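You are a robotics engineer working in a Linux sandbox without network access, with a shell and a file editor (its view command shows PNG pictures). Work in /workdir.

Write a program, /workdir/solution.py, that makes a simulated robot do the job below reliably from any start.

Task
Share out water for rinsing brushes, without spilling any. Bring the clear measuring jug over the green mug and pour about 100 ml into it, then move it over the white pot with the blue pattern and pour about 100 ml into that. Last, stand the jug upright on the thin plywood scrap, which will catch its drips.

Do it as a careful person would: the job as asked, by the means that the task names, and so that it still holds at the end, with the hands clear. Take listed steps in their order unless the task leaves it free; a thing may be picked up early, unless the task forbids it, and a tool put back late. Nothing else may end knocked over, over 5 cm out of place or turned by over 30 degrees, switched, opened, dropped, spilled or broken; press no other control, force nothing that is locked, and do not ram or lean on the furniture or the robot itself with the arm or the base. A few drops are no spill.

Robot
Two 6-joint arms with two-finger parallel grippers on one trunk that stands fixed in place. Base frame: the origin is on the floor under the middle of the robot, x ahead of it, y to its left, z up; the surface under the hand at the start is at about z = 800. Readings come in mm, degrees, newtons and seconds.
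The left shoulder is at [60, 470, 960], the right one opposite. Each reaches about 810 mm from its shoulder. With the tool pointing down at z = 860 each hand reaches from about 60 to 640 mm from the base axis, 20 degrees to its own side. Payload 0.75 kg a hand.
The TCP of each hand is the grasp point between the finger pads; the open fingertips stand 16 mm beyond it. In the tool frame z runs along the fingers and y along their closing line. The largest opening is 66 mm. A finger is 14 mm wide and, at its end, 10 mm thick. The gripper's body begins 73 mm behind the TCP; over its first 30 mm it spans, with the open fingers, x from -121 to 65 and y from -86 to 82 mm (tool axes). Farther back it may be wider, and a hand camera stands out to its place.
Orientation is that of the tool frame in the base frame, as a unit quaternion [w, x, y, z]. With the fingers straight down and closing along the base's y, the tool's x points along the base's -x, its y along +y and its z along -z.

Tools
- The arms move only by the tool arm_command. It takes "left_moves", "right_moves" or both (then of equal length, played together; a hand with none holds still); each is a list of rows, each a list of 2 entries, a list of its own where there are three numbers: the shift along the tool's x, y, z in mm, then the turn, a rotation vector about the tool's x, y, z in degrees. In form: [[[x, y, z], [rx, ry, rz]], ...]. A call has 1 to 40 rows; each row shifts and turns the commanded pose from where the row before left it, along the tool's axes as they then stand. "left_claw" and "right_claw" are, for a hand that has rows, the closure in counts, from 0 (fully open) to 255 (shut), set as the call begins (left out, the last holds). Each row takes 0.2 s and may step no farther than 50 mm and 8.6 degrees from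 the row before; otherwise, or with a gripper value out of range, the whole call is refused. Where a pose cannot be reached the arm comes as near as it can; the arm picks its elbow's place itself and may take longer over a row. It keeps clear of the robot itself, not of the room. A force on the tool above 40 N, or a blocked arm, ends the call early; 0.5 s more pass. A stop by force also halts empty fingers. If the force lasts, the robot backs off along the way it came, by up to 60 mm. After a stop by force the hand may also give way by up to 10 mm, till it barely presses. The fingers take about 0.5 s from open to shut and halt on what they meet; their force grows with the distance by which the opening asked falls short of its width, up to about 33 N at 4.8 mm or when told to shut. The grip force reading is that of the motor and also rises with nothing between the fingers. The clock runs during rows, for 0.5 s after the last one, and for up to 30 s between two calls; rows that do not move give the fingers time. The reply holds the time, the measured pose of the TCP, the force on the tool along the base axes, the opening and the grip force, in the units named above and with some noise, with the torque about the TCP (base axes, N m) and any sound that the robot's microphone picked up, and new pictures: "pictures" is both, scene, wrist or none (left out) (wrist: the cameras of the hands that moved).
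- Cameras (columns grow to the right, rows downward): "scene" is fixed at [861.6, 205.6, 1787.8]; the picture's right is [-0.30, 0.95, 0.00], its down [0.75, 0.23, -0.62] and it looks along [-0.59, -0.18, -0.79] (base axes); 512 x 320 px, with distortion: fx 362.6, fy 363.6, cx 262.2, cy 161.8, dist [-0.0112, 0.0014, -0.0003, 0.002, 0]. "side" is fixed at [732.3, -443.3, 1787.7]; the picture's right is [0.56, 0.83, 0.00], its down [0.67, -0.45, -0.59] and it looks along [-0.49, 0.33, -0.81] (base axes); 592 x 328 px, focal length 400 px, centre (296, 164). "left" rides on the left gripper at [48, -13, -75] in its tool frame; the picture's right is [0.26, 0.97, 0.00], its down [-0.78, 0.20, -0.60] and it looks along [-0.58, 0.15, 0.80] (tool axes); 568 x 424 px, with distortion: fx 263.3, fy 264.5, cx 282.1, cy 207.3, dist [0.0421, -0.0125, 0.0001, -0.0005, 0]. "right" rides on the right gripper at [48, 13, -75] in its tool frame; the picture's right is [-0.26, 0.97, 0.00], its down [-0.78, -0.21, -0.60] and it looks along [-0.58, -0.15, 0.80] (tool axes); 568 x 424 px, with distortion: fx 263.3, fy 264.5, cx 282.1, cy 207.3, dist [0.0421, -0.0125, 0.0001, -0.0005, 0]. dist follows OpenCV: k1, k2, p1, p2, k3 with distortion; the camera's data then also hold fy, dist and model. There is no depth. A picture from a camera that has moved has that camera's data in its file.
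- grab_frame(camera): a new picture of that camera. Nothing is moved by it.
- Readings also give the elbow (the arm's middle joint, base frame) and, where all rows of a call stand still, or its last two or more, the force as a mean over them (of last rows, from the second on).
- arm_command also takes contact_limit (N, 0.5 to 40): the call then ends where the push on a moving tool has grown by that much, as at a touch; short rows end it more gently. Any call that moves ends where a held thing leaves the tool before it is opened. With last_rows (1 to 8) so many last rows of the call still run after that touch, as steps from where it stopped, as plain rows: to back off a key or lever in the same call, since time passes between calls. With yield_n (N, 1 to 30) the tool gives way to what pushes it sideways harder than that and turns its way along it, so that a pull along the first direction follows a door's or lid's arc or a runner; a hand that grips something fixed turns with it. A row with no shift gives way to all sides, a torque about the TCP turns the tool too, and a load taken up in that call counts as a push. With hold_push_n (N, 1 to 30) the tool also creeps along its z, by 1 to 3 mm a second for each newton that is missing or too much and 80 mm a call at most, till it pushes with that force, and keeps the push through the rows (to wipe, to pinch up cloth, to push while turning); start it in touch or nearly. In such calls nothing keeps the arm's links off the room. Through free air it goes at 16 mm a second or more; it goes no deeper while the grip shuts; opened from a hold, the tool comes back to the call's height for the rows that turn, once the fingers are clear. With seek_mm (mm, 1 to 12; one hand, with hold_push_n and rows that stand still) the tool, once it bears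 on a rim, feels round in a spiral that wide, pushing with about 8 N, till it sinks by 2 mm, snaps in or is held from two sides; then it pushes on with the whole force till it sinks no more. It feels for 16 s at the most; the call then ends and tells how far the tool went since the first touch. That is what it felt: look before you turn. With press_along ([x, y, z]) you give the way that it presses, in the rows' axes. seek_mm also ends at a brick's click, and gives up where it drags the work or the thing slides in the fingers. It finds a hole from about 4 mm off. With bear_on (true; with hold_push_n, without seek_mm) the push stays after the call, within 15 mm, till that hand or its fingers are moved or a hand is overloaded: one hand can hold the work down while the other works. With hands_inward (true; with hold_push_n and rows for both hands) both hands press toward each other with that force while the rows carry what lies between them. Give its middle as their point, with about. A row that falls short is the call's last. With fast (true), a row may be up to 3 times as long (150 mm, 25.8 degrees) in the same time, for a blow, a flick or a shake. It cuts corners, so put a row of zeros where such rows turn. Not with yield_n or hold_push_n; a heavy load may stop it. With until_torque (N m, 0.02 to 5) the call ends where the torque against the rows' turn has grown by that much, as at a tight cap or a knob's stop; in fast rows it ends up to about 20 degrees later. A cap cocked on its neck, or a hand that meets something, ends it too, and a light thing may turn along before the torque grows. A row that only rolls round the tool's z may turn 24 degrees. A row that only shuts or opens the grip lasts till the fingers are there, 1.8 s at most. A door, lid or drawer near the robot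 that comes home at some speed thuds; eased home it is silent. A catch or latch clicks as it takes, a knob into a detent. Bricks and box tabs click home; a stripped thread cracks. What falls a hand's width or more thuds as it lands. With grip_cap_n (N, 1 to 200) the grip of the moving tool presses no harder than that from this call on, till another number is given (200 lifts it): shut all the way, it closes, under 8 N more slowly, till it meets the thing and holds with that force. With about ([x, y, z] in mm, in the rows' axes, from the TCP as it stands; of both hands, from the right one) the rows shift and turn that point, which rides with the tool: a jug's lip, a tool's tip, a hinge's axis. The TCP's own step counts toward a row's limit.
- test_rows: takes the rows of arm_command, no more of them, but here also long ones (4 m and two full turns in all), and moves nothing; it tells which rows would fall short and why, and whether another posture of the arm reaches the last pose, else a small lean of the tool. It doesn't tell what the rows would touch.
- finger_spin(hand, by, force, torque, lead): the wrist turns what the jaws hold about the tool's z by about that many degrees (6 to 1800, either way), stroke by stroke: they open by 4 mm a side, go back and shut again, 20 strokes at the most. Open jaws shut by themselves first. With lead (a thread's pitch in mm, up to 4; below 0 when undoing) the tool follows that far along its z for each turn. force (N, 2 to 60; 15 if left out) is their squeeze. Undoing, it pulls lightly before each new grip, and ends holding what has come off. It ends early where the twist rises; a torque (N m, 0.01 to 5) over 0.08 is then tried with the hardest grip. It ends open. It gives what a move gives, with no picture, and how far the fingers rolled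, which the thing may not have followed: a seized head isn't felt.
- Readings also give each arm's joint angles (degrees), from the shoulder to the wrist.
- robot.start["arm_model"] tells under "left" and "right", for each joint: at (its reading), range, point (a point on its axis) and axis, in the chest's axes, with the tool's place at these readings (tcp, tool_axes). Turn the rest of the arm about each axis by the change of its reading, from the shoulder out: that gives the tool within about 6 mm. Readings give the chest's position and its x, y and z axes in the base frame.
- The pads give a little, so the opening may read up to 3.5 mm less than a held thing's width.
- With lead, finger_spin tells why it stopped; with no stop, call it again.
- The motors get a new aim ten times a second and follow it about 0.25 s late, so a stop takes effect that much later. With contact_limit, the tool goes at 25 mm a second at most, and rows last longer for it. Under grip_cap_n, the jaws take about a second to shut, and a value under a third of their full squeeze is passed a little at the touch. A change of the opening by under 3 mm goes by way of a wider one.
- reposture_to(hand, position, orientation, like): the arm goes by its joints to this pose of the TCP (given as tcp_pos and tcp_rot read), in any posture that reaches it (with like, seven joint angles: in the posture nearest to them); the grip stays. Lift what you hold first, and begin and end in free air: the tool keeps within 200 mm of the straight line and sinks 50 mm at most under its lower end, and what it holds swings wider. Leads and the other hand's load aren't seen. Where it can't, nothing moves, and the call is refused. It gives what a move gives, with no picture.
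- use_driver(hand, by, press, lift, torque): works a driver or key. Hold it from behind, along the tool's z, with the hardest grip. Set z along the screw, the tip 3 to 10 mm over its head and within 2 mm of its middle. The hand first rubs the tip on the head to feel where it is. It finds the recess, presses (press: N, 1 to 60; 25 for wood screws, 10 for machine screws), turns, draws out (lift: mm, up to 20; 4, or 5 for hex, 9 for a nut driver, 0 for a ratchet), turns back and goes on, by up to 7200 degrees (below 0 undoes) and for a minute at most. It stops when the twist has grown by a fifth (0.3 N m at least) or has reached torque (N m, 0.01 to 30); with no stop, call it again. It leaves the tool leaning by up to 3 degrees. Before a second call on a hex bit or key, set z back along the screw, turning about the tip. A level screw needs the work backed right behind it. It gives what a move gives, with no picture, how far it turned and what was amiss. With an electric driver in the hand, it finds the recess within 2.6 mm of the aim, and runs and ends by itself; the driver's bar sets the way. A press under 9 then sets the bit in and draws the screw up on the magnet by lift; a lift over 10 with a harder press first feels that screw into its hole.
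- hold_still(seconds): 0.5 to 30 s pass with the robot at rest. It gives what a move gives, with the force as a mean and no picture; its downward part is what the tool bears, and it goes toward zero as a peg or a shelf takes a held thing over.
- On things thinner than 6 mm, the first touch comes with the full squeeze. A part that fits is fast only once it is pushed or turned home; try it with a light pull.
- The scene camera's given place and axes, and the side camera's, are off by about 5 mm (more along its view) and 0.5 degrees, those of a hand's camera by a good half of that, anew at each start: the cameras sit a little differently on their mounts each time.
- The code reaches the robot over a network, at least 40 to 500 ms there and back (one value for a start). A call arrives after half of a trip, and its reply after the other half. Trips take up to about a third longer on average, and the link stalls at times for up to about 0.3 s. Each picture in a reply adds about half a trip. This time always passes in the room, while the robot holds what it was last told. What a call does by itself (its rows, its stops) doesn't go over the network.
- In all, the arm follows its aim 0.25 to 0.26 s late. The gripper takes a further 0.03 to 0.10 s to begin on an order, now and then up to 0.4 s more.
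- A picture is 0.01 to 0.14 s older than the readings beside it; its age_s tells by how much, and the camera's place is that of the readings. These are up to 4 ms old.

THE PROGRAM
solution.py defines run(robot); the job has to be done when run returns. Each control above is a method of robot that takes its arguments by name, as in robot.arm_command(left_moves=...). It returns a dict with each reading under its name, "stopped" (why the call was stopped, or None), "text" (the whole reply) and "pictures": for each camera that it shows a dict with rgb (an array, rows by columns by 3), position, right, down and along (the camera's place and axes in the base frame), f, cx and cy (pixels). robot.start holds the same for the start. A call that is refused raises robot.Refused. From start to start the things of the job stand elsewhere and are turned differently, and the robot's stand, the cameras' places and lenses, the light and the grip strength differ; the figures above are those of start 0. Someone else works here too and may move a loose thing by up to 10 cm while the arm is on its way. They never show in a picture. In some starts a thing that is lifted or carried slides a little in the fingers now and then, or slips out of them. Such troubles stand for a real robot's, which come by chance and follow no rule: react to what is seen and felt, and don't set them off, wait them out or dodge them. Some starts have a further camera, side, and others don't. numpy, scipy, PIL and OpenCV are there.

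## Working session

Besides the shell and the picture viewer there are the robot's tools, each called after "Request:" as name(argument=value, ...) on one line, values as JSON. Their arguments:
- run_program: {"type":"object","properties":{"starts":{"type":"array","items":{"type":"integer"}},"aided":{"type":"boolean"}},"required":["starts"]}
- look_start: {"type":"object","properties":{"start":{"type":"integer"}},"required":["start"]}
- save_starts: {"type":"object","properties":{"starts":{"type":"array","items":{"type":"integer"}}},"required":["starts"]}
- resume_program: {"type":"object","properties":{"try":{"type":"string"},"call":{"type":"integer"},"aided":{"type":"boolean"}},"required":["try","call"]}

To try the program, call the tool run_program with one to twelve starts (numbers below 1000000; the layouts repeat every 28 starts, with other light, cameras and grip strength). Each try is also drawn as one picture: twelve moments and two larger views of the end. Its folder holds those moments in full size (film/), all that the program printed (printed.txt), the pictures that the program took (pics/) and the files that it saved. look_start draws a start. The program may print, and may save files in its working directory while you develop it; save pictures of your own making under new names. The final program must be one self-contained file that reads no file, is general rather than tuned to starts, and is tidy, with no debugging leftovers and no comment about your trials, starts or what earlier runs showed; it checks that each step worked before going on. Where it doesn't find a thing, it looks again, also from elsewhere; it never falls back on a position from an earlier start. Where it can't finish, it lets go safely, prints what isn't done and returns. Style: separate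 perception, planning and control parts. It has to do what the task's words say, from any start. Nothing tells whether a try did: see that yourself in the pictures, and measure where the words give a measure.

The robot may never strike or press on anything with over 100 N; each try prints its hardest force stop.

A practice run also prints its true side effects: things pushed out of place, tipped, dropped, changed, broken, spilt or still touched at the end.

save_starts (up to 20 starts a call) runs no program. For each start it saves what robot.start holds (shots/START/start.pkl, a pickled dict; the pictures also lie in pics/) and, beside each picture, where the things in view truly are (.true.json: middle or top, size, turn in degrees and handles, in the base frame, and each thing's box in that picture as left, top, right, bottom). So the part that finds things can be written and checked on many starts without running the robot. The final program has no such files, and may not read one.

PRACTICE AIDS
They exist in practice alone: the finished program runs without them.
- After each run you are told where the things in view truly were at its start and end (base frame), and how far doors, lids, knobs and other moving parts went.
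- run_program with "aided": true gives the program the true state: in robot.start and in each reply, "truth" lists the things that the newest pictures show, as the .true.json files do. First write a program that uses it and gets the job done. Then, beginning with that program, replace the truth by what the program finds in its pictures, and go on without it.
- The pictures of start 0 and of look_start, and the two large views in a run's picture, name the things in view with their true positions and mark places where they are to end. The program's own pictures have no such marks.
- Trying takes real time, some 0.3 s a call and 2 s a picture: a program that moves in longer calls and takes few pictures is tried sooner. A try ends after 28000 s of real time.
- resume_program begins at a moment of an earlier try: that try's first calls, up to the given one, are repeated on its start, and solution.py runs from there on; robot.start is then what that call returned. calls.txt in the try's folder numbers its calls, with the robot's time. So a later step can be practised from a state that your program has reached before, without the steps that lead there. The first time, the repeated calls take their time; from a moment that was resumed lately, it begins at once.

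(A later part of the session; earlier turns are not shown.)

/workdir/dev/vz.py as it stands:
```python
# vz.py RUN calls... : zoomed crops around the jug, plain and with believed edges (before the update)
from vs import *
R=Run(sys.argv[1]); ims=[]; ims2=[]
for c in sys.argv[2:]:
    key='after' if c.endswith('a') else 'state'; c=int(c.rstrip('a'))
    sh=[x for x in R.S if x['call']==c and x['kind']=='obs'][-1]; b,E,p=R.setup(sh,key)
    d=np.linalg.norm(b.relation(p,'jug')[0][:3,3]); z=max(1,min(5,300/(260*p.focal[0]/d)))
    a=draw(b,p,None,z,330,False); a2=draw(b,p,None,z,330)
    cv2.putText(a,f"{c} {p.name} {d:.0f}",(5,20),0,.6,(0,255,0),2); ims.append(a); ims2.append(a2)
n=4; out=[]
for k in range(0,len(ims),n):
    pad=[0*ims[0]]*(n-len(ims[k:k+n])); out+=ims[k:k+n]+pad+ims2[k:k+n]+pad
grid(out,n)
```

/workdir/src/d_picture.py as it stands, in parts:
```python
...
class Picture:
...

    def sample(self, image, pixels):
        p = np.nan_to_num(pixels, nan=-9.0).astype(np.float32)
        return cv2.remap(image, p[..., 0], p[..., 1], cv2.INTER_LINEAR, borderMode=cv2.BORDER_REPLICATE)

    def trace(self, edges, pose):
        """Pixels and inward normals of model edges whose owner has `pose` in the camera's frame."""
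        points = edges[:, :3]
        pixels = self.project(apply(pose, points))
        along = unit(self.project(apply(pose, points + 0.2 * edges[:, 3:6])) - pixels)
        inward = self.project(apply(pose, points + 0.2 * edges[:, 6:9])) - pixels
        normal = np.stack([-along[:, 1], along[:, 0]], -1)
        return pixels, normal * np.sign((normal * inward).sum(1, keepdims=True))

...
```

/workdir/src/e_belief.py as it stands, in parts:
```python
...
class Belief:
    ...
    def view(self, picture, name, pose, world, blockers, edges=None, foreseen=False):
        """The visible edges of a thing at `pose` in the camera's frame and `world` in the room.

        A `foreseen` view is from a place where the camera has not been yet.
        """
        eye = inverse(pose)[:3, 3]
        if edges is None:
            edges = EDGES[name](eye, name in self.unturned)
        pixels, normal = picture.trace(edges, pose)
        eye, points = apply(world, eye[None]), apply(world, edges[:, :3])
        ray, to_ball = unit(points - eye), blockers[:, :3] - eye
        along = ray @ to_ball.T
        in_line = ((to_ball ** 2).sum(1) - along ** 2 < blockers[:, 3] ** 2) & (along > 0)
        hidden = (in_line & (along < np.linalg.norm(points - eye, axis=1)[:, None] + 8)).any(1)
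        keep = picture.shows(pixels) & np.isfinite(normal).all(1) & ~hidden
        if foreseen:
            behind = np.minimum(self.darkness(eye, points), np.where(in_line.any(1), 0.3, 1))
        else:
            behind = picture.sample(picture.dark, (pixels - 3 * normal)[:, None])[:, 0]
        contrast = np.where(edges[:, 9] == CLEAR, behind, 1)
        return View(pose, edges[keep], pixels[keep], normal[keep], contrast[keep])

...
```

Request:
run_program(starts=[3,13,4,7,12,17], aided=true)

```text
start 3: the program ran to its end; ended at 809 s after 219 calls; force stops 0; side effects: none; picture: runs/021_start3/film.png
truly, at the start (base frame, mm): measuring jug middle [515.0, -109.0, 872.0], turned 46.0 degrees; mug middle [411.0, 53.0, 847.0], turned 5.0 degrees; flower pot middle [510.0, -333.0, 863.0], turned 99.0 degrees; plywood scrap middle [431.0, 253.0, 803.0], turned -179.0 degrees
truly, at the end (base frame, mm): measuring jug middle [515.0, -109.0, 872.0], turned 46.0 degrees; mug middle [411.0, 53.0, 847.0], turned 5.0 degrees; flower pot middle [510.0, -333.0, 863.0], turned 99.0 degrees; plywood scrap middle [431.0, 253.0, 803.0], turned -179.0 degrees
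truly, parts that move: measuring tape hook slides from 0 (shut) to 50 (open) mm: 50 at the start, 50 to 50 on the way, 50 at the end; measuring tape slides from 0 (shut) to 50 (open) mm: 50 at the start, 44 to 50 on the way, 50 at the end; tape release button slides from 0 (shut) to 3 (open) mm: -0 at the start, -0 to -0 on the way, -0 at the end
Stopping, because the jug was not found standing on the table.
The mug has had about 0 ml: not done.
The pot has had about 0 ml: not done.
Not done: standing the jug on the plywood.
DBG t 808.9 calls 220 cpu 173

start 13: the program ran to its end; ended at 489 s after 163 calls; force stops 0; side effects: none; picture: runs/021_start13/film.png
truly, at the start (base frame, mm): measuring jug middle [455.0, -69.0, 872.0], turned 79.0 degrees; mug middle [412.0, 144.0, 847.0], turned -86.0 degrees; flower pot middle [410.0, -359.0, 863.0], turned 144.0 degrees; plywood scrap middle [294.0, 170.0, 803.0], turned -90.0 degrees
truly, at the end (base frame, mm): measuring jug middle [280.0, 161.0, 878.0], turned -150.0 degrees; mug middle [412.0, 144.0, 847.0], turned -86.0 degrees; flower pot middle [410.0, -359.0, 863.0], turned 144.0 degrees; plywood scrap middle [294.0, 170.0, 803.0], turned -90.0 degrees
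truly, parts that move: measuring tape hook slides from 0 (shut) to 50 (open) mm: 50 at the start, 50 to 50 on the way, 50 at the end; measuring tape slides from 0 (shut) to 50 (open) mm: 50 at the start, 50 to 50 on the way, 50 at the end; spray bottle trigger turns from 0 (shut) to 20 (open) degrees: -0 at the start, -0 to -0 on the way, -0 at the end
The mug has had about 91 ml.
The pot has had about 102 ml.
The jug stands on the plywood.
DBG t 488.7 calls 164 cpu 114

start 4: the program crashed; ended at 128 s after 44 calls; force stops 0; side effects: none; picture: runs/021_start4/film.png
truly, at the start (base frame, mm): measuring jug middle [452.0, -61.0, 872.0], turned 163.0 degrees; mug middle [435.0, 119.0, 847.0], turned -77.0 degrees; flower pot middle [514.0, -278.0, 863.0], turned -146.0 degrees; plywood scrap middle [386.0, 325.0, 803.0], turned 30.0 degrees
truly, at the end (base frame, mm): measuring jug middle [452.0, -61.0, 872.0], turned 163.0 degrees; mug middle [435.0, 119.0, 847.0], turned -77.0 degrees; flower pot middle [514.0, -278.0, 863.0], turned -146.0 degrees; plywood scrap middle [386.0, 325.0, 803.0], turned 30.0 degrees; measuring tape hook middle [720.0, 41.0, 817.0], slid to 50.0 (shut 0.0, open 50.0); measuring tape middle [745.0, 99.0, 817.0], slid to 50.0 (shut 0.0, open 50.0)
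truly, parts that move: measuring tape hook slides from 0 (shut) to 50 (open) mm: 50 at the start, 50 to 50 on the way, 50 at the end; measuring tape slides from 0 (shut) to 50 (open) mm: 50 at the start, 50 to 50 on the way, 50 at the end

  File "solution.py", line 2082, in run
    try: _run(log)
         ~~~~^^^^^
  File "solution.py", line 2135, in _run
    try: j.work()
         ~~~~~~^^
  File "solution.py", line 2018, in work
    self.step()
    ~~~~~~~~~^^
  File "solution.py", line 1983, in step
    self.move_jug()
    ~~~~~~~~~~~~~^^
  File "solution.py", line 1998, in move_jug
    self.pick_up(leg.hold)
    ~~~~~~~~~~~~^^^^^^^^^^
  File "solution.py", line 2103, in g
    r=f(*a,**k); _TRACE[i]+=f" -> {_short(r)}" if r is not None else ''; return r
  File "solution.py", line 1693, in pick_up
    if not (self.sight_jug(hold) and self.draw_near(hold)):
                                     ~~~~~~~~~~~~~~^^^^^^
  File "solution.py", line 2103, in g
    r=f(*a,**k); _TRACE[i]+=f" -> {_short(r)}" if r is not None else ''; return r
  File "solution.py", line 1682, in draw_near
    seen = "jug" in self.glance([*self.fixed, hand], ["jug"])
                    ~~~~~~~~~~~^^^^^^^^^^^^^^^^^^^^^^^^^^^^^^
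  File "solution.py", line 1578, in glance
    return {name for camera in cameras for name in self.eyes.observe(self.snap(camera), names)}
                                                   ~~~~~~~~~~~~~~~~~^^^^^^^^^^^^^^^^^^^^^^^^^^
  File "solution.py", line 2118, in observe
    st=_state(b); seen=obs(p,focus); s={k:(round(f.share,2),round(f.expected)) for k,f in seen.items()}
                       ~~~^^^^^^^^^
  File "solution.py", line 821, in observe
    fit, slope = find(picture, name, fit) or (fit, slope)
                 ~~~~^^^^^^^^^^^^^^^^^^^^
  File "solution.py", line 835, in _find_moved
    for stand in self.candidates(name, [picture], tiles)[:2]:
                 ~~~~~~~~~~~~~~~^^^^^^^^^^^^^^^^^^^^^^^^
  File "solution.py", line 788, in candidates
    hits = b.search(picture, name, tiles, yaws)
  File "solution.py", line 748, in search
    view = self.view(picture, name, camera @ world, world, blockers, edges)
  File "solution.py", line 677, in view
    behind = picture.sample(picture.dark, (pixels - 3 * normal)[:, None])[:, 0]
             ~~~~~~~~~~~~~~^^^^^^^^^^^^^^^^^^^^^^^^^^^^^^^^^^^^^^^^^^^^^^
  File "solution.py", line 427, in sample
    return cv2.remap(image, p[..., 0], p[..., 1], cv2.INTER_LINEAR, borderMode=cv2.BORDER_REPLICATE)
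           ~~~~~~~~~^^^^^^^^^^^^^^^^^^^^^^^^^^^^^^^^^^^^^^^^^^^^^^^^^^^^^^^^^^^^^^^^^^^^^^^^^^^^^^^^
cv2.error: OpenCV(4.12.0) /io/opencv/modules/imgproc/src/imgwarp.cpp:1703: error: (-215:Assertion failed) !_map1.empty() in function 'remap'

start 7: the program crashed; ended at 123 s after 37 calls; force stops 0; side effects: none; picture: runs/021_start7/film.png
truly, at the start (base frame, mm): measuring jug middle [336.0, -74.0, 872.0], turned 148.0 degrees; mug middle [364.0, 106.0, 847.0], turned -98.0 degrees; flower pot middle [483.0, -357.0, 863.0], turned 147.0 degrees; plywood scrap middle [398.0, 290.0, 803.0], turned -45.0 degrees
truly, at the end (base frame, mm): measuring jug middle [336.0, -74.0, 872.0], turned 148.0 degrees; mug middle [364.0, 106.0, 847.0], turned -98.0 degrees; flower pot middle [483.0, -357.0, 863.0], turned 147.0 degrees; plywood scrap middle [398.0, 290.0, 803.0], turned -45.0 degrees

  File "solution.py", line 2082, in run
    try: _run(log)
         ~~~~^^^^^
  File "solution.py", line 2135, in _run
    try: j.work()
         ~~~~~~^^
  File "solution.py", line 2018, in work
    self.step()
    ~~~~~~~~~^^
  File "solution.py", line 1983, in step
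    self.move_jug()
    ~~~~~~~~~~~~~^^
  File "solution.py", line 1998, in move_jug
    self.pick_up(leg.hold)
    ~~~~~~~~~~~~^^^^^^^^^^
  File "solution.py", line 2103, in g
    r=f(*a,**k); _TRACE[i]+=f" -> {_short(r)}" if r is not None else ''; return r
  File "solution.py", line 1693, in pick_up
    if not (self.sight_jug(hold) and self.draw_near(hold)):
                                     ~~~~~~~~~~~~~~^^^^^^
  File "solution.py", line 2103, in g
    r=f(*a,**k); _TRACE[i]+=f" -> {_short(r)}" if r is not None else ''; return r
  File "solution.py", line 1682, in draw_near
    seen = "jug" in self.glance([*self.fixed, hand], ["jug"])
                    ~~~~~~~~~~~^^^^^^^^^^^^^^^^^^^^^^^^^^^^^^
  File "solution.py", line 1578, in glance
    return {name for camera in cameras for name in self.eyes.observe(self.snap(camera), names)}
                                                   ~~~~~~~~~~~~~~~~~^^^^^^^^^^^^^^^^^^^^^^^^^^
  File "solution.py", line 2118, in observe
    st=_state(b); seen=obs(p,focus); s={k:(round(f.share,2),round(f.expected)) for k,f in seen.items()}
                       ~~~^^^^^^^^^
  File "solution.py", line 821, in observe
    fit, slope = find(picture, name, fit) or (fit, slope)
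                 ~~~~^^^^^^^^^^^^^^^^^^^^
  File "solution.py", line 835, in _find_moved
    for stand in self.candidates(name, [picture], tiles)[:2]:
                 ~~~~~~~~~~~~~~~^^^^^^^^^^^^^^^^^^^^^^^^
  File "solution.py", line 788, in candidates
    hits = b.search(picture, name, tiles, yaws)
  File "solution.py", line 748, in search
    view = self.view(picture, name, camera @ world, world, blockers, edges)
  File "solution.py", line 677, in view
    behind = picture.sample(picture.dark, (pixels - 3 * normal)[:, None])[:, 0]
             ~~~~~~~~~~~~~~^^^^^^^^^^^^^^^^^^^^^^^^^^^^^^^^^^^^^^^^^^^^^^
  File "solution.py", line 427, in sample
    return cv2.remap(image, p[..., 0], p[..., 1], cv2.INTER_LINEAR, borderMode=cv2.BORDER_REPLICATE)
           ~~~~~~~~~^^^^^^^^^^^^^^^^^^^^^^^^^^^^^^^^^^^^^^^^^^^^^^^^^^^^^^^^^^^^^^^^^^^^^^^^^^^^^^^^
cv2.error: OpenCV(4.12.0) /io/opencv/modules/imgproc/src/imgwarp.cpp:1703: error: (-215:Assertion failed) !_map1.empty() in function 'remap'

start 12: the program crashed; ended at 154 s after 48 calls; force stops 0; side effects: none; picture: runs/021_start12/film.png
truly, at the start (base frame, mm): measuring jug middle [520.0, -97.0, 872.0], turned -98.0 degrees; mug middle [496.0, 90.0, 847.0], turned -109.0 degrees; flower pot middle [469.0, -431.0, 863.0], turned 94.0 degrees; plywood scrap middle [350.0, 146.0, 803.0], turned 85.0 degrees
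truly, at the end (base frame, mm): measuring jug middle [520.0, -97.0, 872.0], turned -98.0 degrees; mug middle [496.0, 90.0, 847.0], turned -109.0 degrees; flower pot middle [469.0, -431.0, 863.0], turned 94.0 degrees; plywood scrap middle [350.0, 146.0, 803.0], turned 85.0 degrees; measuring tape hook middle [770.0, -9.0, 817.0], slid to 50.0 (shut 0.0, open 50.0); measuring tape middle [795.0, 49.0, 817.0], slid to 50.0 (shut 0.0, open 50.0)
truly, parts that move: measuring tape slides from 0 (shut) to 50 (open) mm: 50 at the start, 50 to 50 on the way, 50 at the end; measuring tape hook slides from 0 (shut) to 50 (open) mm: 50 at the start, 50 to 50 on the way, 50 at the end

  File "solution.py", line 2082, in run
    try: _run(log)
         ~~~~^^^^^
  File "solution.py", line 2135, in _run
    try: j.work()
         ~~~~~~^^
  File "solution.py", line 2018, in work
    self.step()
    ~~~~~~~~~^^
  File "solution.py", line 1983, in step
    self.move_jug()
    ~~~~~~~~~~~~~^^
  File "solution.py", line 1998, in move_jug
    self.pick_up(leg.hold)
    ~~~~~~~~~~~~^^^^^^^^^^
  File "solution.py", line 2103, in g
    r=f(*a,**k); _TRACE[i]+=f" -> {_short(r)}" if r is not None else ''; return r
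  File "solution.py", line 1693, in pick_up
    if not (self.sight_jug(hold) and self.draw_near(hold)):
                                     ~~~~~~~~~~~~~~^^^^^^
  File "solution.py", line 2103, in g
    r=f(*a,**k); _TRACE[i]+=f" -> {_short(r)}" if r is not None else ''; return r
  File "solution.py", line 1682, in draw_near
    seen = "jug" in self.glance([*self.fixed, hand], ["jug"])
                    ~~~~~~~~~~~^^^^^^^^^^^^^^^^^^^^^^^^^^^^^^
  File "solution.py", line 1578, in glance
    return {name for camera in cameras for name in self.eyes.observe(self.snap(camera), names)}
                                                   ~~~~~~~~~~~~~~~~~^^^^^^^^^^^^^^^^^^^^^^^^^^
  File "solution.py", line 2118, in observe
    st=_state(b); seen=obs(p,focus); s={k:(round(f.share,2),round(f.expected)) for k,f in seen.items()}
                       ~~~^^^^^^^^^
  File "solution.py", line 821, in observe
    fit, slope = find(picture, name, fit) or (fit, slope)
                 ~~~~^^^^^^^^^^^^^^^^^^^^
  File "solution.py", line 835, in _find_moved
    for stand in self.candidates(name, [picture], tiles)[:2]:
                 ~~~~~~~~~~~~~~~^^^^^^^^^^^^^^^^^^^^^^^^
  File "solution.py", line 788, in candidates
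    hits = b.search(picture, name, tiles, yaws)
  File "solution.py", line 748, in search
    view = self.view(picture, name, camera @ world, world, blockers, edges)
  File "solution.py", line 677, in view
    behind = picture.sample(picture.dark, (pixels - 3 * normal)[:, None])[:, 0]
             ~~~~~~~~~~~~~~^^^^^^^^^^^^^^^^^^^^^^^^^^^^^^^^^^^^^^^^^^^^^^
  File "solution.py", line 427, in sample
    return cv2.remap(image, p[..., 0], p[..., 1], cv2.INTER_LINEAR, borderMode=cv2.BORDER_REPLICATE)
           ~~~~~~~~~^^^^^^^^^^^^^^^^^^^^^^^^^^^^^^^^^^^^^^^^^^^^^^^^^^^^^^^^^^^^^^^^^^^^^^^^^^^^^^^^
cv2.error: OpenCV(4.12.0) /io/opencv/modules/imgproc/src/imgwarp.cpp:1703: error: (-215:Assertion failed) !_map1.empty() in function 'remap'

start 17: the program crashed; ended at 121 s after 37 calls; force stops 0; side effects: none; picture: runs/021_start17/film.png
truly, at the start (base frame, mm): measuring jug middle [342.0, -110.0, 872.0], turned 161.0 degrees; mug middle [447.0, 44.0, 847.0], turned 167.0 degrees; flower pot middle [440.0, -403.0, 863.0], turned 9.0 degrees; plywood scrap middle [364.0, 222.0, 803.0], turned -174.0 degrees
truly, at the end (base frame, mm): measuring jug middle [342.0, -110.0, 872.0], turned 161.0 degrees; mug middle [447.0, 44.0, 847.0], turned 167.0 degrees; flower pot middle [440.0, -403.0, 863.0], turned 9.0 degrees; plywood scrap middle [364.0, 222.0, 803.0], turned -174.0 degrees; spray bottle trigger middle [556.0, 752.0, 1025.0], turned to -0.0 degrees (shut 0.0, open 20.0)
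truly, parts that move: measuring tape hook slides from 0 (shut) to 50 (open) mm: 50 at the start, 50 to 50 on the way, 50 at the end; measuring tape slides from 0 (shut) to 50 (open) mm: 50 at the start, 44 to 50 on the way, 50 at the end; spray bottle trigger turns from 0 (shut) to 20 (open) degrees: -0 at the start, -0 to -0 on the way, -0 at the end

  File "solution.py", line 2082, in run
    try: _run(log)
         ~~~~^^^^^
  File "solution.py", line 2135, in _run
    try: j.work()
         ~~~~~~^^
  File "solution.py", line 2018, in work
    self.step()
    ~~~~~~~~~^^
  File "solution.py", line 1983, in step
    self.move_jug()
    ~~~~~~~~~~~~~^^
  File "solution.py", line 1998, in move_jug
    self.pick_up(leg.hold)
    ~~~~~~~~~~~~^^^^^^^^^^
  File "solution.py", line 2103, in g
    r=f(*a,**k); _TRACE[i]+=f" -> {_short(r)}" if r is not None else ''; return r
  File "solution.py", line 1693, in pick_up
    if not (self.sight_jug(hold) and self.draw_near(hold)):
                                     ~~~~~~~~~~~~~~^^^^^^
  File "solution.py", line 2103, in g
    r=f(*a,**k); _TRACE[i]+=f" -> {_short(r)}" if r is not None else ''; return r
  File "solution.py", line 1682, in draw_near
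    seen = "jug" in self.glance([*self.fixed, hand], ["jug"])
                    ~~~~~~~~~~~^^^^^^^^^^^^^^^^^^^^^^^^^^^^^^
  File "solution.py", line 1578, in glance
    return {name for camera in cameras for name in self.eyes.observe(self.snap(camera), names)}
                                                   ~~~~~~~~~~~~~~~~~^^^^^^^^^^^^^^^^^^^^^^^^^^
  File "solution.py", line 2118, in observe
    st=_state(b); seen=obs(p,focus); s={k:(round(f.share,2),round(f.expected)) for k,f in seen.items()}
                       ~~~^^^^^^^^^
  File "solution.py", line 821, in observe
    fit, slope = find(picture, name, fit) or (fit, slope)
                 ~~~~^^^^^^^^^^^^^^^^^^^^
  File "solution.py", line 835, in _find_moved
    for stand in self.candidates(name, [picture], tiles)[:2]:
                 ~~~~~~~~~~~~~~~^^^^^^^^^^^^^^^^^^^^^^^^
  File "solution.py", line 788, in candidates
    hits = b.search(picture, name, tiles, yaws)
  File "solution.py", line 748, in search
    view = self.view(picture, name, camera @ world, world, blockers, edges)
  File "solution.py", line 677, in view
    behind = picture.sample(picture.dark, (pixels - 3 * normal)[:, None])[:, 0]
             ~~~~~~~~~~~~~~^^^^^^^^^^^^^^^^^^^^^^^^^^^^^^^^^^^^^^^^^^^^^^
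  File "solution.py", line 427, in sample
    return cv2.remap(image, p[..., 0], p[..., 1], cv2.INTER_LINEAR, borderMode=cv2.BORDER_REPLICATE)
           ~~~~~~~~~^^^^^^^^^^^^^^^^^^^^^^^^^^^^^^^^^^^^^^^^^^^^^^^^^^^^^^^^^^^^^^^^^^^^^^^^^^^^^^^^
cv2.error: OpenCV(4.12.0) /io/opencv/modules/imgproc/src/imgwarp.cpp:1703: error: (-215:Assertion failed) !_map1.empty() in function 'remap'
```

```bash
cd /workdir; head -70 runs/021_start3/trace.txt; echo; cat runs/021_start13/trace.txt | cut -c1-200
```

```text
   3 t=    2 survey() [29s]
   7           obs scene mug:0.86/92 plywood:0.9/70 pot:0.96/63 jug:0.7/68
   8           obs side mug:0.91/98 plywood:0.91/70 pot:0.92/42 jug:0.9/45
   3           obs left mug:0.93/82 plywood:0.88/52
   4           obs right mug:0.94/67 pot:0.89/27 jug:0.82/29
   9 t=   11 inspect(mug) -> True [2s]
   9 t=   11   post(left,[mug],f) -> True [1s]
  10           obs left mug:0.87/95 plywood:0.78/37 jug:0.85/31
  11 t=   46 inspect(plywood) -> True [1s]
  11 t=   46   post(left,[plywood],f) -> True [0s]
  12           obs left mug:0.85/47 plywood:0.84/70
  13 t=   51 inspect(pot) -> True [1s]
  13 t=   51   post(right,[pot],f) -> True [1s]
  15           obs right pot:0.84/50
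  16 t=   61 inspect(jug) -> False [13s]
  16 t=   61   post(right,[jug],f) -> True [1s]
  17           obs right mug:0.8/81 pot:0.93/31 jug:0.65/61
  18 t=   67   post(right,[jug],f) -> True [0s]
  19           obs right mug:0.83/53 pot:0.94/36 jug:0.74/60
  20 t=   73   post(left,[jug],f) -> True [0s]
  22           obs left mug:0.64/56 jug:0.59/53
  23 t=   86   post(right,[jug],f) -> True [1s]
  25           obs right pot:0.91/56 jug:0.72/55
  26 t=   99   post(left,[jug],f) -> True [0s]
  28           obs left mug:0.85/94 jug:0.74/58
  29 t=  111 find(jug) !! Lost: the jug was not found standing on the table [127s]
  32 t=  118   inspect(jug) -> False [9s]
  32 t=  118     post(right,[jug],f) -> True [0s]
  33             obs right mug:0.83/35 pot:0.92/30 jug:0.69/61
  34 t=  125     post(right,[jug],f) -> True [0s]
  35             obs right mug:0.82/40 jug:0.74/65
  36 t=  132     post(left,[jug],f) -> True [0s]
  38             obs left mug:0.82/68 jug:0.77/53
  39 t=  143     post(right,[jug],f) -> True [0s]
  41             obs right mug:0.88/73 pot:0.93/46 jug:0.68/65
  42 t=  155     post(left,[jug],f) -> True [0s]
  44             obs left mug:0.81/69 plywood:0.79/28 pot:0.79/22 jug:0.76/54
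  45 t=  167   inspect(jug) -> False [4s]
  45 t=  167     post(right,[jug],f) -> True [0s]
  47             obs right mug:0.79/85 plywood:0.91/34 MISSED jug
  48 t=  179     post(right,[jug],f) -> True [0s]
  49             obs right mug:0.78/95 plywood:0.96/28 MISSED jug
  50 t=  184     post(left,[jug],f) -> True [0s]
  52             obs left plywood:0.7/20 MISSED jug
  56 t=  205   inspect(jug) -> False [12s]
  56 t=  205     post(right,[jug],f) -> True [0s]
  57             obs right mug:0.81/96 plywood:0.79/34 pot:0.92/26 jug:0.63/62
  58 t=  210     post(right,[jug],f) -> True [0s]
  59             obs right mug:0.77/96 plywood:0.9/20 pot:0.93/30 jug:0.74/62
  60 t=  216     post(left,[jug],f) -> True [0s]
  62             obs left mug:0.78/94 jug:0.63/58
  63 t=  229     post(right,[jug],f) -> True [0s]
  65             obs right mug:0.82/40 pot:0.93/18 jug:0.66/61
  66 t=  241     post(left,[jug],f) -> True [0s]
  68             obs left mug:0.71/62 jug:0.56/61
  69 t=  253   inspect(jug) -> False [5s]
  69 t=  253     post(right,[jug],f) -> True [1s]
  71             obs right pot:0.92/34 jug:0.69/27
  72 t=  266     post(right,[jug],f) -> True [0s]
  73             obs right pot:0.97/24 MISSED jug
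  74 t=  271     post(left,[jug],f) -> False [0s]
  75 t=  277     post(right,[jug],f) -> True [0s]
  76             obs right  MISSED jug
  79 t=  288   inspect(jug) -> False [5s]
  79 t=  288     post(right,[jug],f) -> True [0s]
  80             obs right mug:0.69/71 MISSED jug
  81 t=  293     post(right,[jug],f) -> True [0s]
  82             obs right mug:0.81/80 MISSED jug
  83 t=  298     post(left,[jug],f) -> True [0s]
  85             obs left  MISSED jug

   3 t=    2 survey() [28s]
   7           obs scene mug:0.88/96 plywood:0.86/63 pot:0.98/84 jug:0.91/86
   8           obs side mug:0.95/76 plywood:0.98/64 pot:0.96/75 jug:0.96/68
   3           obs left mug:0.86/96 plywood:0.86/70
   4           obs right mug:0.92/24 plywood:1.0/32 pot:0.97/35 jug:0.89/52
   9 t=   12 inspect(mug) -> True [1s]
   9 t=   12   post(left,[mug],f) -> True [1s]
  10           obs left mug:0.85/95 plywood:0.73/44 jug:0.67/21
  11 t=   45 inspect(plywood) -> True [1s]
  11 t=   45   post(left,[plywood],f) -> True [0s]
  12           obs left mug:0.69/96 plywood:0.83/70
  13 t=   50 inspect(pot) -> True [1s]
  13 t=   50   post(right,[pot],f) -> True [1s]
  15           obs right pot:0.96/70 jug:1.0/29
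  16 t=   60 inspect(jug) -> True [3s]
  16 t=   60   post(right,[jug],f) -> True [1s]
  17           obs right jug:0.91/98
  18 t=   66 gauge() [13s] vol=300 poured={'mug': 0, 'pot': 0}
  18 t=   66   post(right,[jug],f) -> True [1s]
  20           obs right plywood:0.73/22 jug:0.53/106
  20           water None
  21 t=   77   post(right,[jug],f) -> True [1s]
  25           obs right mug:0.89/75 plywood:0.68/59 pot:0.91/23 jug:0.75/156
  25           water None
  26 t=   90   post(right,[jug],f) -> True [1s]
  30           obs right mug:0.77/75 jug:0.85/146
  30           water 296
  31 t=  105   post(right,[jug],f) -> True [1s]
  32           obs right jug:0.8/140
  32           water None
  33 t=  111   post(right,[jug],f) -> True [1s]
  34           obs right mug:0.67/43 jug:0.86/144
  34           water 304
  35 t=  117 next_leg([mug,pot],[[455.8,-82.6]],None,f) -> Leg(rRw1#26-nopour,[],[360, -85, 800, -75],last=False) [2s]
  35 t=  117 pick_up(rRw1#26-nopour) [6s] slide=[-1, 0, -1, -2, -1, 0] w=5.7
  35 t=  117   sight_jug(rRw1#26-nopour) -> True [1s]
  35 t=  117     post(right,[jug],f) -> True [1s]
  36             obs right mug:0.68/41 jug:0.89/167
  37 t=  124   draw_near(rRw1#26-nopour) -> True [4s]
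  39             obs scene mug:0.89/96 plywood:0.78/63 pot:0.96/74 jug:0.96/123
  40             obs side pot:0.96/75 jug:0.97/50
  41             obs right mug:0.97/35 plywood:0.84/32 jug:0.72/85
  44             obs scene mug:0.88/96 plywood:0.78/63 pot:0.95/79 jug:0.96/121
  45             obs side plywood:0.73/22 pot:0.95/75 jug:0.95/43
  46             obs right mug:0.94/36 plywood:0.81/26 jug:0.74/78
  52           obs scene mug:0.88/96 plywood:0.78/63 pot:0.98/81 jug:0.94/109 lean 0.3 true 0
  53           obs side pot:0.95/75 jug:0.91/47 lean 0.2 true 0
  54 t=  152 next_leg([mug,pot],[[455.7,-82.8]],rRw1#held-nopour,f) -> Leg(rRw1#held-nopour,[],[360, -40, 800, -75],last=False) [2s]
  54 t=  152 set_down([360, -40, 800, -75]) [5s]
  54 t=  152   carry([[51, 14, 95, 27, 56, -67]]) -> 0 [0s]
  55 t=  158   arrive(mug,a(4, 6)) [3s]
  55 t=  158     post(left,[jug,mug],f,a(4, 6)) -> True [1s]
  56             obs left mug:0.8/95 plywood:0.91/44 jug:0.7/111 lean 0.6 true 0
  57           obs scene mug:0.85/96 plywood:0.78/63 pot:0.96/85 jug:0.89/105 lean 0.4 true 0
  58           obs side mug:0.98/55 pot:0.95/75 jug:0.91/55 MISSED plywood lean 0.5 true 0
  59 t=  165   lower([360, -40, 800, -75],mug) [1s]
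  60             obs left mug:0.81/95 plywood:0.91/44 jug:0.69/111 lean 0.5 true 1
  65 t=  180     let_go(rRw1#held-nopour) [0s]
  67 t=  186 inspect(jug) -> True [2s]
  67 t=  186   post(right,[jug],f) -> True [1s]
  72           obs right mug:0.78/90 plywood:0.76/45 jug:0.76/151
  73 t=  203 next_leg([mug,pot],[[455.7,-82.8]],None,f) -> Leg(rHw1#15,['mug', 'pot'],[298, 167, 806, 30],last=True) [2s]
  73 t=  203 pick_up(rHw1#15) [4s] slide=[1, 0, -3, 0, 1, 1] w=9.6
  73 t=  203   sight_jug(rHw1#15) -> True [2s]
  73 t=  203     post(right,[jug],f) -> True [1s]
  74             obs right mug:0.77/39 plywood:0.9/41 jug:0.86/145
  75 t=  211   draw_near(rHw1#15) -> True [2s]
  77             obs scene mug:0.86/96 plywood:0.86/63 pot:0.96/85 jug:0.92/119
  78             obs side mug:0.93/76 plywood:1.0/55 pot:0.95/75 jug:0.9/113
  79             obs right jug:0.84/21
  82             obs scene mug:0.86/96 plywood:0.86/63 pot:0.96/85 jug:0.91/120
  83             obs side mug:0.93/76 plywood:0.98/51 pot:0.97/74 jug:0.92/113
  84             obs right jug:0.83/42
  90           obs scene mug:0.86/96 plywood:0.81/63 pot:0.96/85 jug:0.93/108 lean 0.9 true 1
  91           obs side mug:0.79/76 plywood:0.84/50 pot:0.95/75 jug:0.86/112 lean 0.8 true 1
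  92 t=  245 next_leg([mug,pot],[[455.7,-82.8],[362.6,-37.9]],rHw1#held,f) -> Leg(rHw1#held,['mug', 'pot'],[298, 167, 806, 30],last=True) [2s]
  92 t=  245 serve(mug) [15s] slide=[1, -1, -3, -1, 0, -1] w=9.5
  92 t=  245   carry(a(3, 6)) -> 0 [1s]
  94 t=  261   arrive(mug,a(6, 6)) [4s]
  94 t=  261     post(left,[jug,mug],f,a(6, 6)) -> True [3s]
  95             obs left mug:0.95/80 plywood:0.86/51 pot:0.74/27 jug:0.76/115 lean 1.1 true 0
  96 t=  269   pour(mug,10,0.0) -> 64.1 [4s] vol=210 poured={'mug': 91, 'pot': 0}
  96 t=  269     tip(mug,10,0,52.3,[22,4.0]) [0s]
  97 t=  275     take_aim(mug,10,52.3) [2s] slide=[1, 0, -3, 0, 0, 0] w=9.6
  97               obs left mug:0.97/80 plywood:0.76/51 pot:0.78/26 jug:0.75/123 lean 52.0 true 52
  98 t=  276     tip(mug,10,52.3,56.3,[8,1.8]) [0s]
  99 t=  280     tip(mug,10,56.3,63.7,[3,0.7]) [0s]
 101             obs left mug:0.94/80 plywood:0.78/51 pot:0.74/26 jug:0.74/129 lean 63.1 true 63
 102 t=  288     tip(mug,10,63.7,64.7,[3,0.7]) [0s]
 104             obs left mug:0.96/80 plywood:0.84/51 pot:0.77/26 jug:0.75/132 lean 64.1 true 64
 105 t=  297     tip(mug,10,64.7,52.3,[22,4.0]) [0s]
 107 t=  302     upright(a(21, 6)) [0s]
 110 t=  310   gauge() [6s] vol=210 poured={'mug': 91, 'pot': 0}
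 110             obs left mug:0.96/80 plywood:0.88/51 pot:0.74/26 jug:0.87/115 lean 1.3 true 2
 110             water 228
 111 t=  311     carry(a(14, 6)) -> 0 [1s]
 113 t=  321     post(left,[jug],f) -> True [1s]
 114             obs left mug:0.92/64 jug:0.78/140 lean 0.5 true 0
 114             water 200
 115 t=  328 next_leg([pot],[[455.7,-82.8],[362.6,-37.9]],rHw1#held,f) -> Leg(rHw1#held,['pot'],[298, 167, 806, 30],last=True) [2s]
 115 t=  328 serve(pot) [10s] slide=[0, 0, -3, -1, 0, 0] w=9.4
 115 t=  328   carry(a(4, 6)) -> 0 [1s]
 117 t=  343   arrive(pot,a(6, 6)) [2s]
 117 t=  343     post(left,[jug,pot],f,a(6, 6)) -> True [1s]
 120             obs left pot:0.98/64 jug:0.76/108 lean 0.7 true 1
 121 t=  354   pour(pot,350,0.0) -> 71.7 [5s] vol=110 poured={'mug': 91, 'pot': 100}
 121 t=  354     tip(pot,350,0,58.1,[22,4.0]) [0s]
 122 t=  360     take_aim(pot,350,58.1) [1s] slide=[1, -1, -2, -1, 1, 0] w=9.4
 122               obs left pot:0.97/61 jug:0.65/159 lean 57.4 true 57
 123 t=  361     tip(pot,350,58.1,62.1,[8,1.8]) [0s]
 124 t=  364     tip(pot,350,62.1,70.7,[3,0.7]) [0s]
 126             obs left pot:0.98/64 jug:0.6/159 lean 71.0 true 71
 127             obs scene mug:0.86/96 plywood:0.83/60 pot:0.93/80 jug:0.74/107 lean 70.8 true 71
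 128             obs side mug:0.98/55 plywood:0.99/70 pot:0.92/55 jug:0.82/60 lean 70.8 true 71
 129 t=  373     tip(pot,350,70.7,71.7,[3,0.7]) [0s]
 131             obs left pot:0.98/64 jug:0.64/154 lean 71.7 true 72
 132 t=  383     tip(pot,350,71.7,58.1,[22,4.0]) [0s]
 134 t=  388     upright(a(21, 6)) [0s]
 137 t=  396   gauge() [3s] vol=107 poured={'mug': 91, 'pot': 102}
 137 t=  396     carry(a(14, 6)) -> 0 [0s]
 141 t=  409     post(left,[jug],f) -> True [1s]
 142             obs left jug:0.83/143 lean 1.7 true 2
 142             water 105
 143 t=  417 next_leg([],[[455.7,-82.8],[362.6,-37.9]],rHw1#held,f) -> Leg(rHw1#held,[],[297, 167, 806, 30],last=True) [2s]
 143 t=  417 set_down([297, 167, 806, 30]) [11s]
 143 t=  417   carry(a(6, 6)) -> 0 [1s]
 145 t=  434   arrive(plywood,a(6, 6)) [4s]
 145 t=  434     post(left,[jug,plywood],f,a(6, 6)) -> True [3s]
 146             obs left mug:0.98/41 plywood:0.84/70 pot:0.7/48 jug:0.8/136 lean 0.4 true 0
 147           obs scene mug:0.86/96 plywood:0.84/63 pot:0.96/85 jug:0.63/99 lean 0.4 true 0
 148           obs side mug:0.97/76 plywood:1.0/31 pot:0.95/75 jug:1.0/41 lean 0.3 true 0
 149 t=  442   lower([297, 167, 806, 30],plywood) [6s]
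 150             obs left mug:0.98/41 jug:0.8/150 MISSED plywood lean 1.0 true 1
 151             obs scene mug:0.86/96 plywood:0.63/63 pot:0.95/85 jug:0.75/96 lean 0.8 true 1
 152             obs side mug:0.97/76 pot:0.95/75 jug:0.94/47 MISSED plywood lean 0.8 true 1
 156 t=  464     let_go(rHw1#held) [0s]
 158 t=  469 inspect(jug) -> True [2s]
 158 t=  469   post(left,[jug],f) -> True [1s]
 162           obs left mug:0.85/62 plywood:0.83/59 pot:0.65/47 jug:0.83/131
 163 t=  484 withdraw() [0s]
```

```bash
cd /workdir; python - <<'EOF'
p='src/e_belief.py'; s=open(p).read()
old="""        if foreseen:
"""
assert old in s
p='src/d_picture.py'; s=open(p).read()
print(s[s.index('def sample'):s.index('def trace')])
EOF
cd dev; python vz.py 021_start3 17a 19a 22a 25a 28a 33a 35a 38a
```

```text
def sample(self, image, pixels):
        p = np.nan_to_num(pixels, nan=-9.0).astype(np.float32)
        return cv2.remap(image, p[..., 0], p[..., 1], cv2.INTER_LINEAR, borderMode=cv2.BORDER_REPLICATE)

    
```

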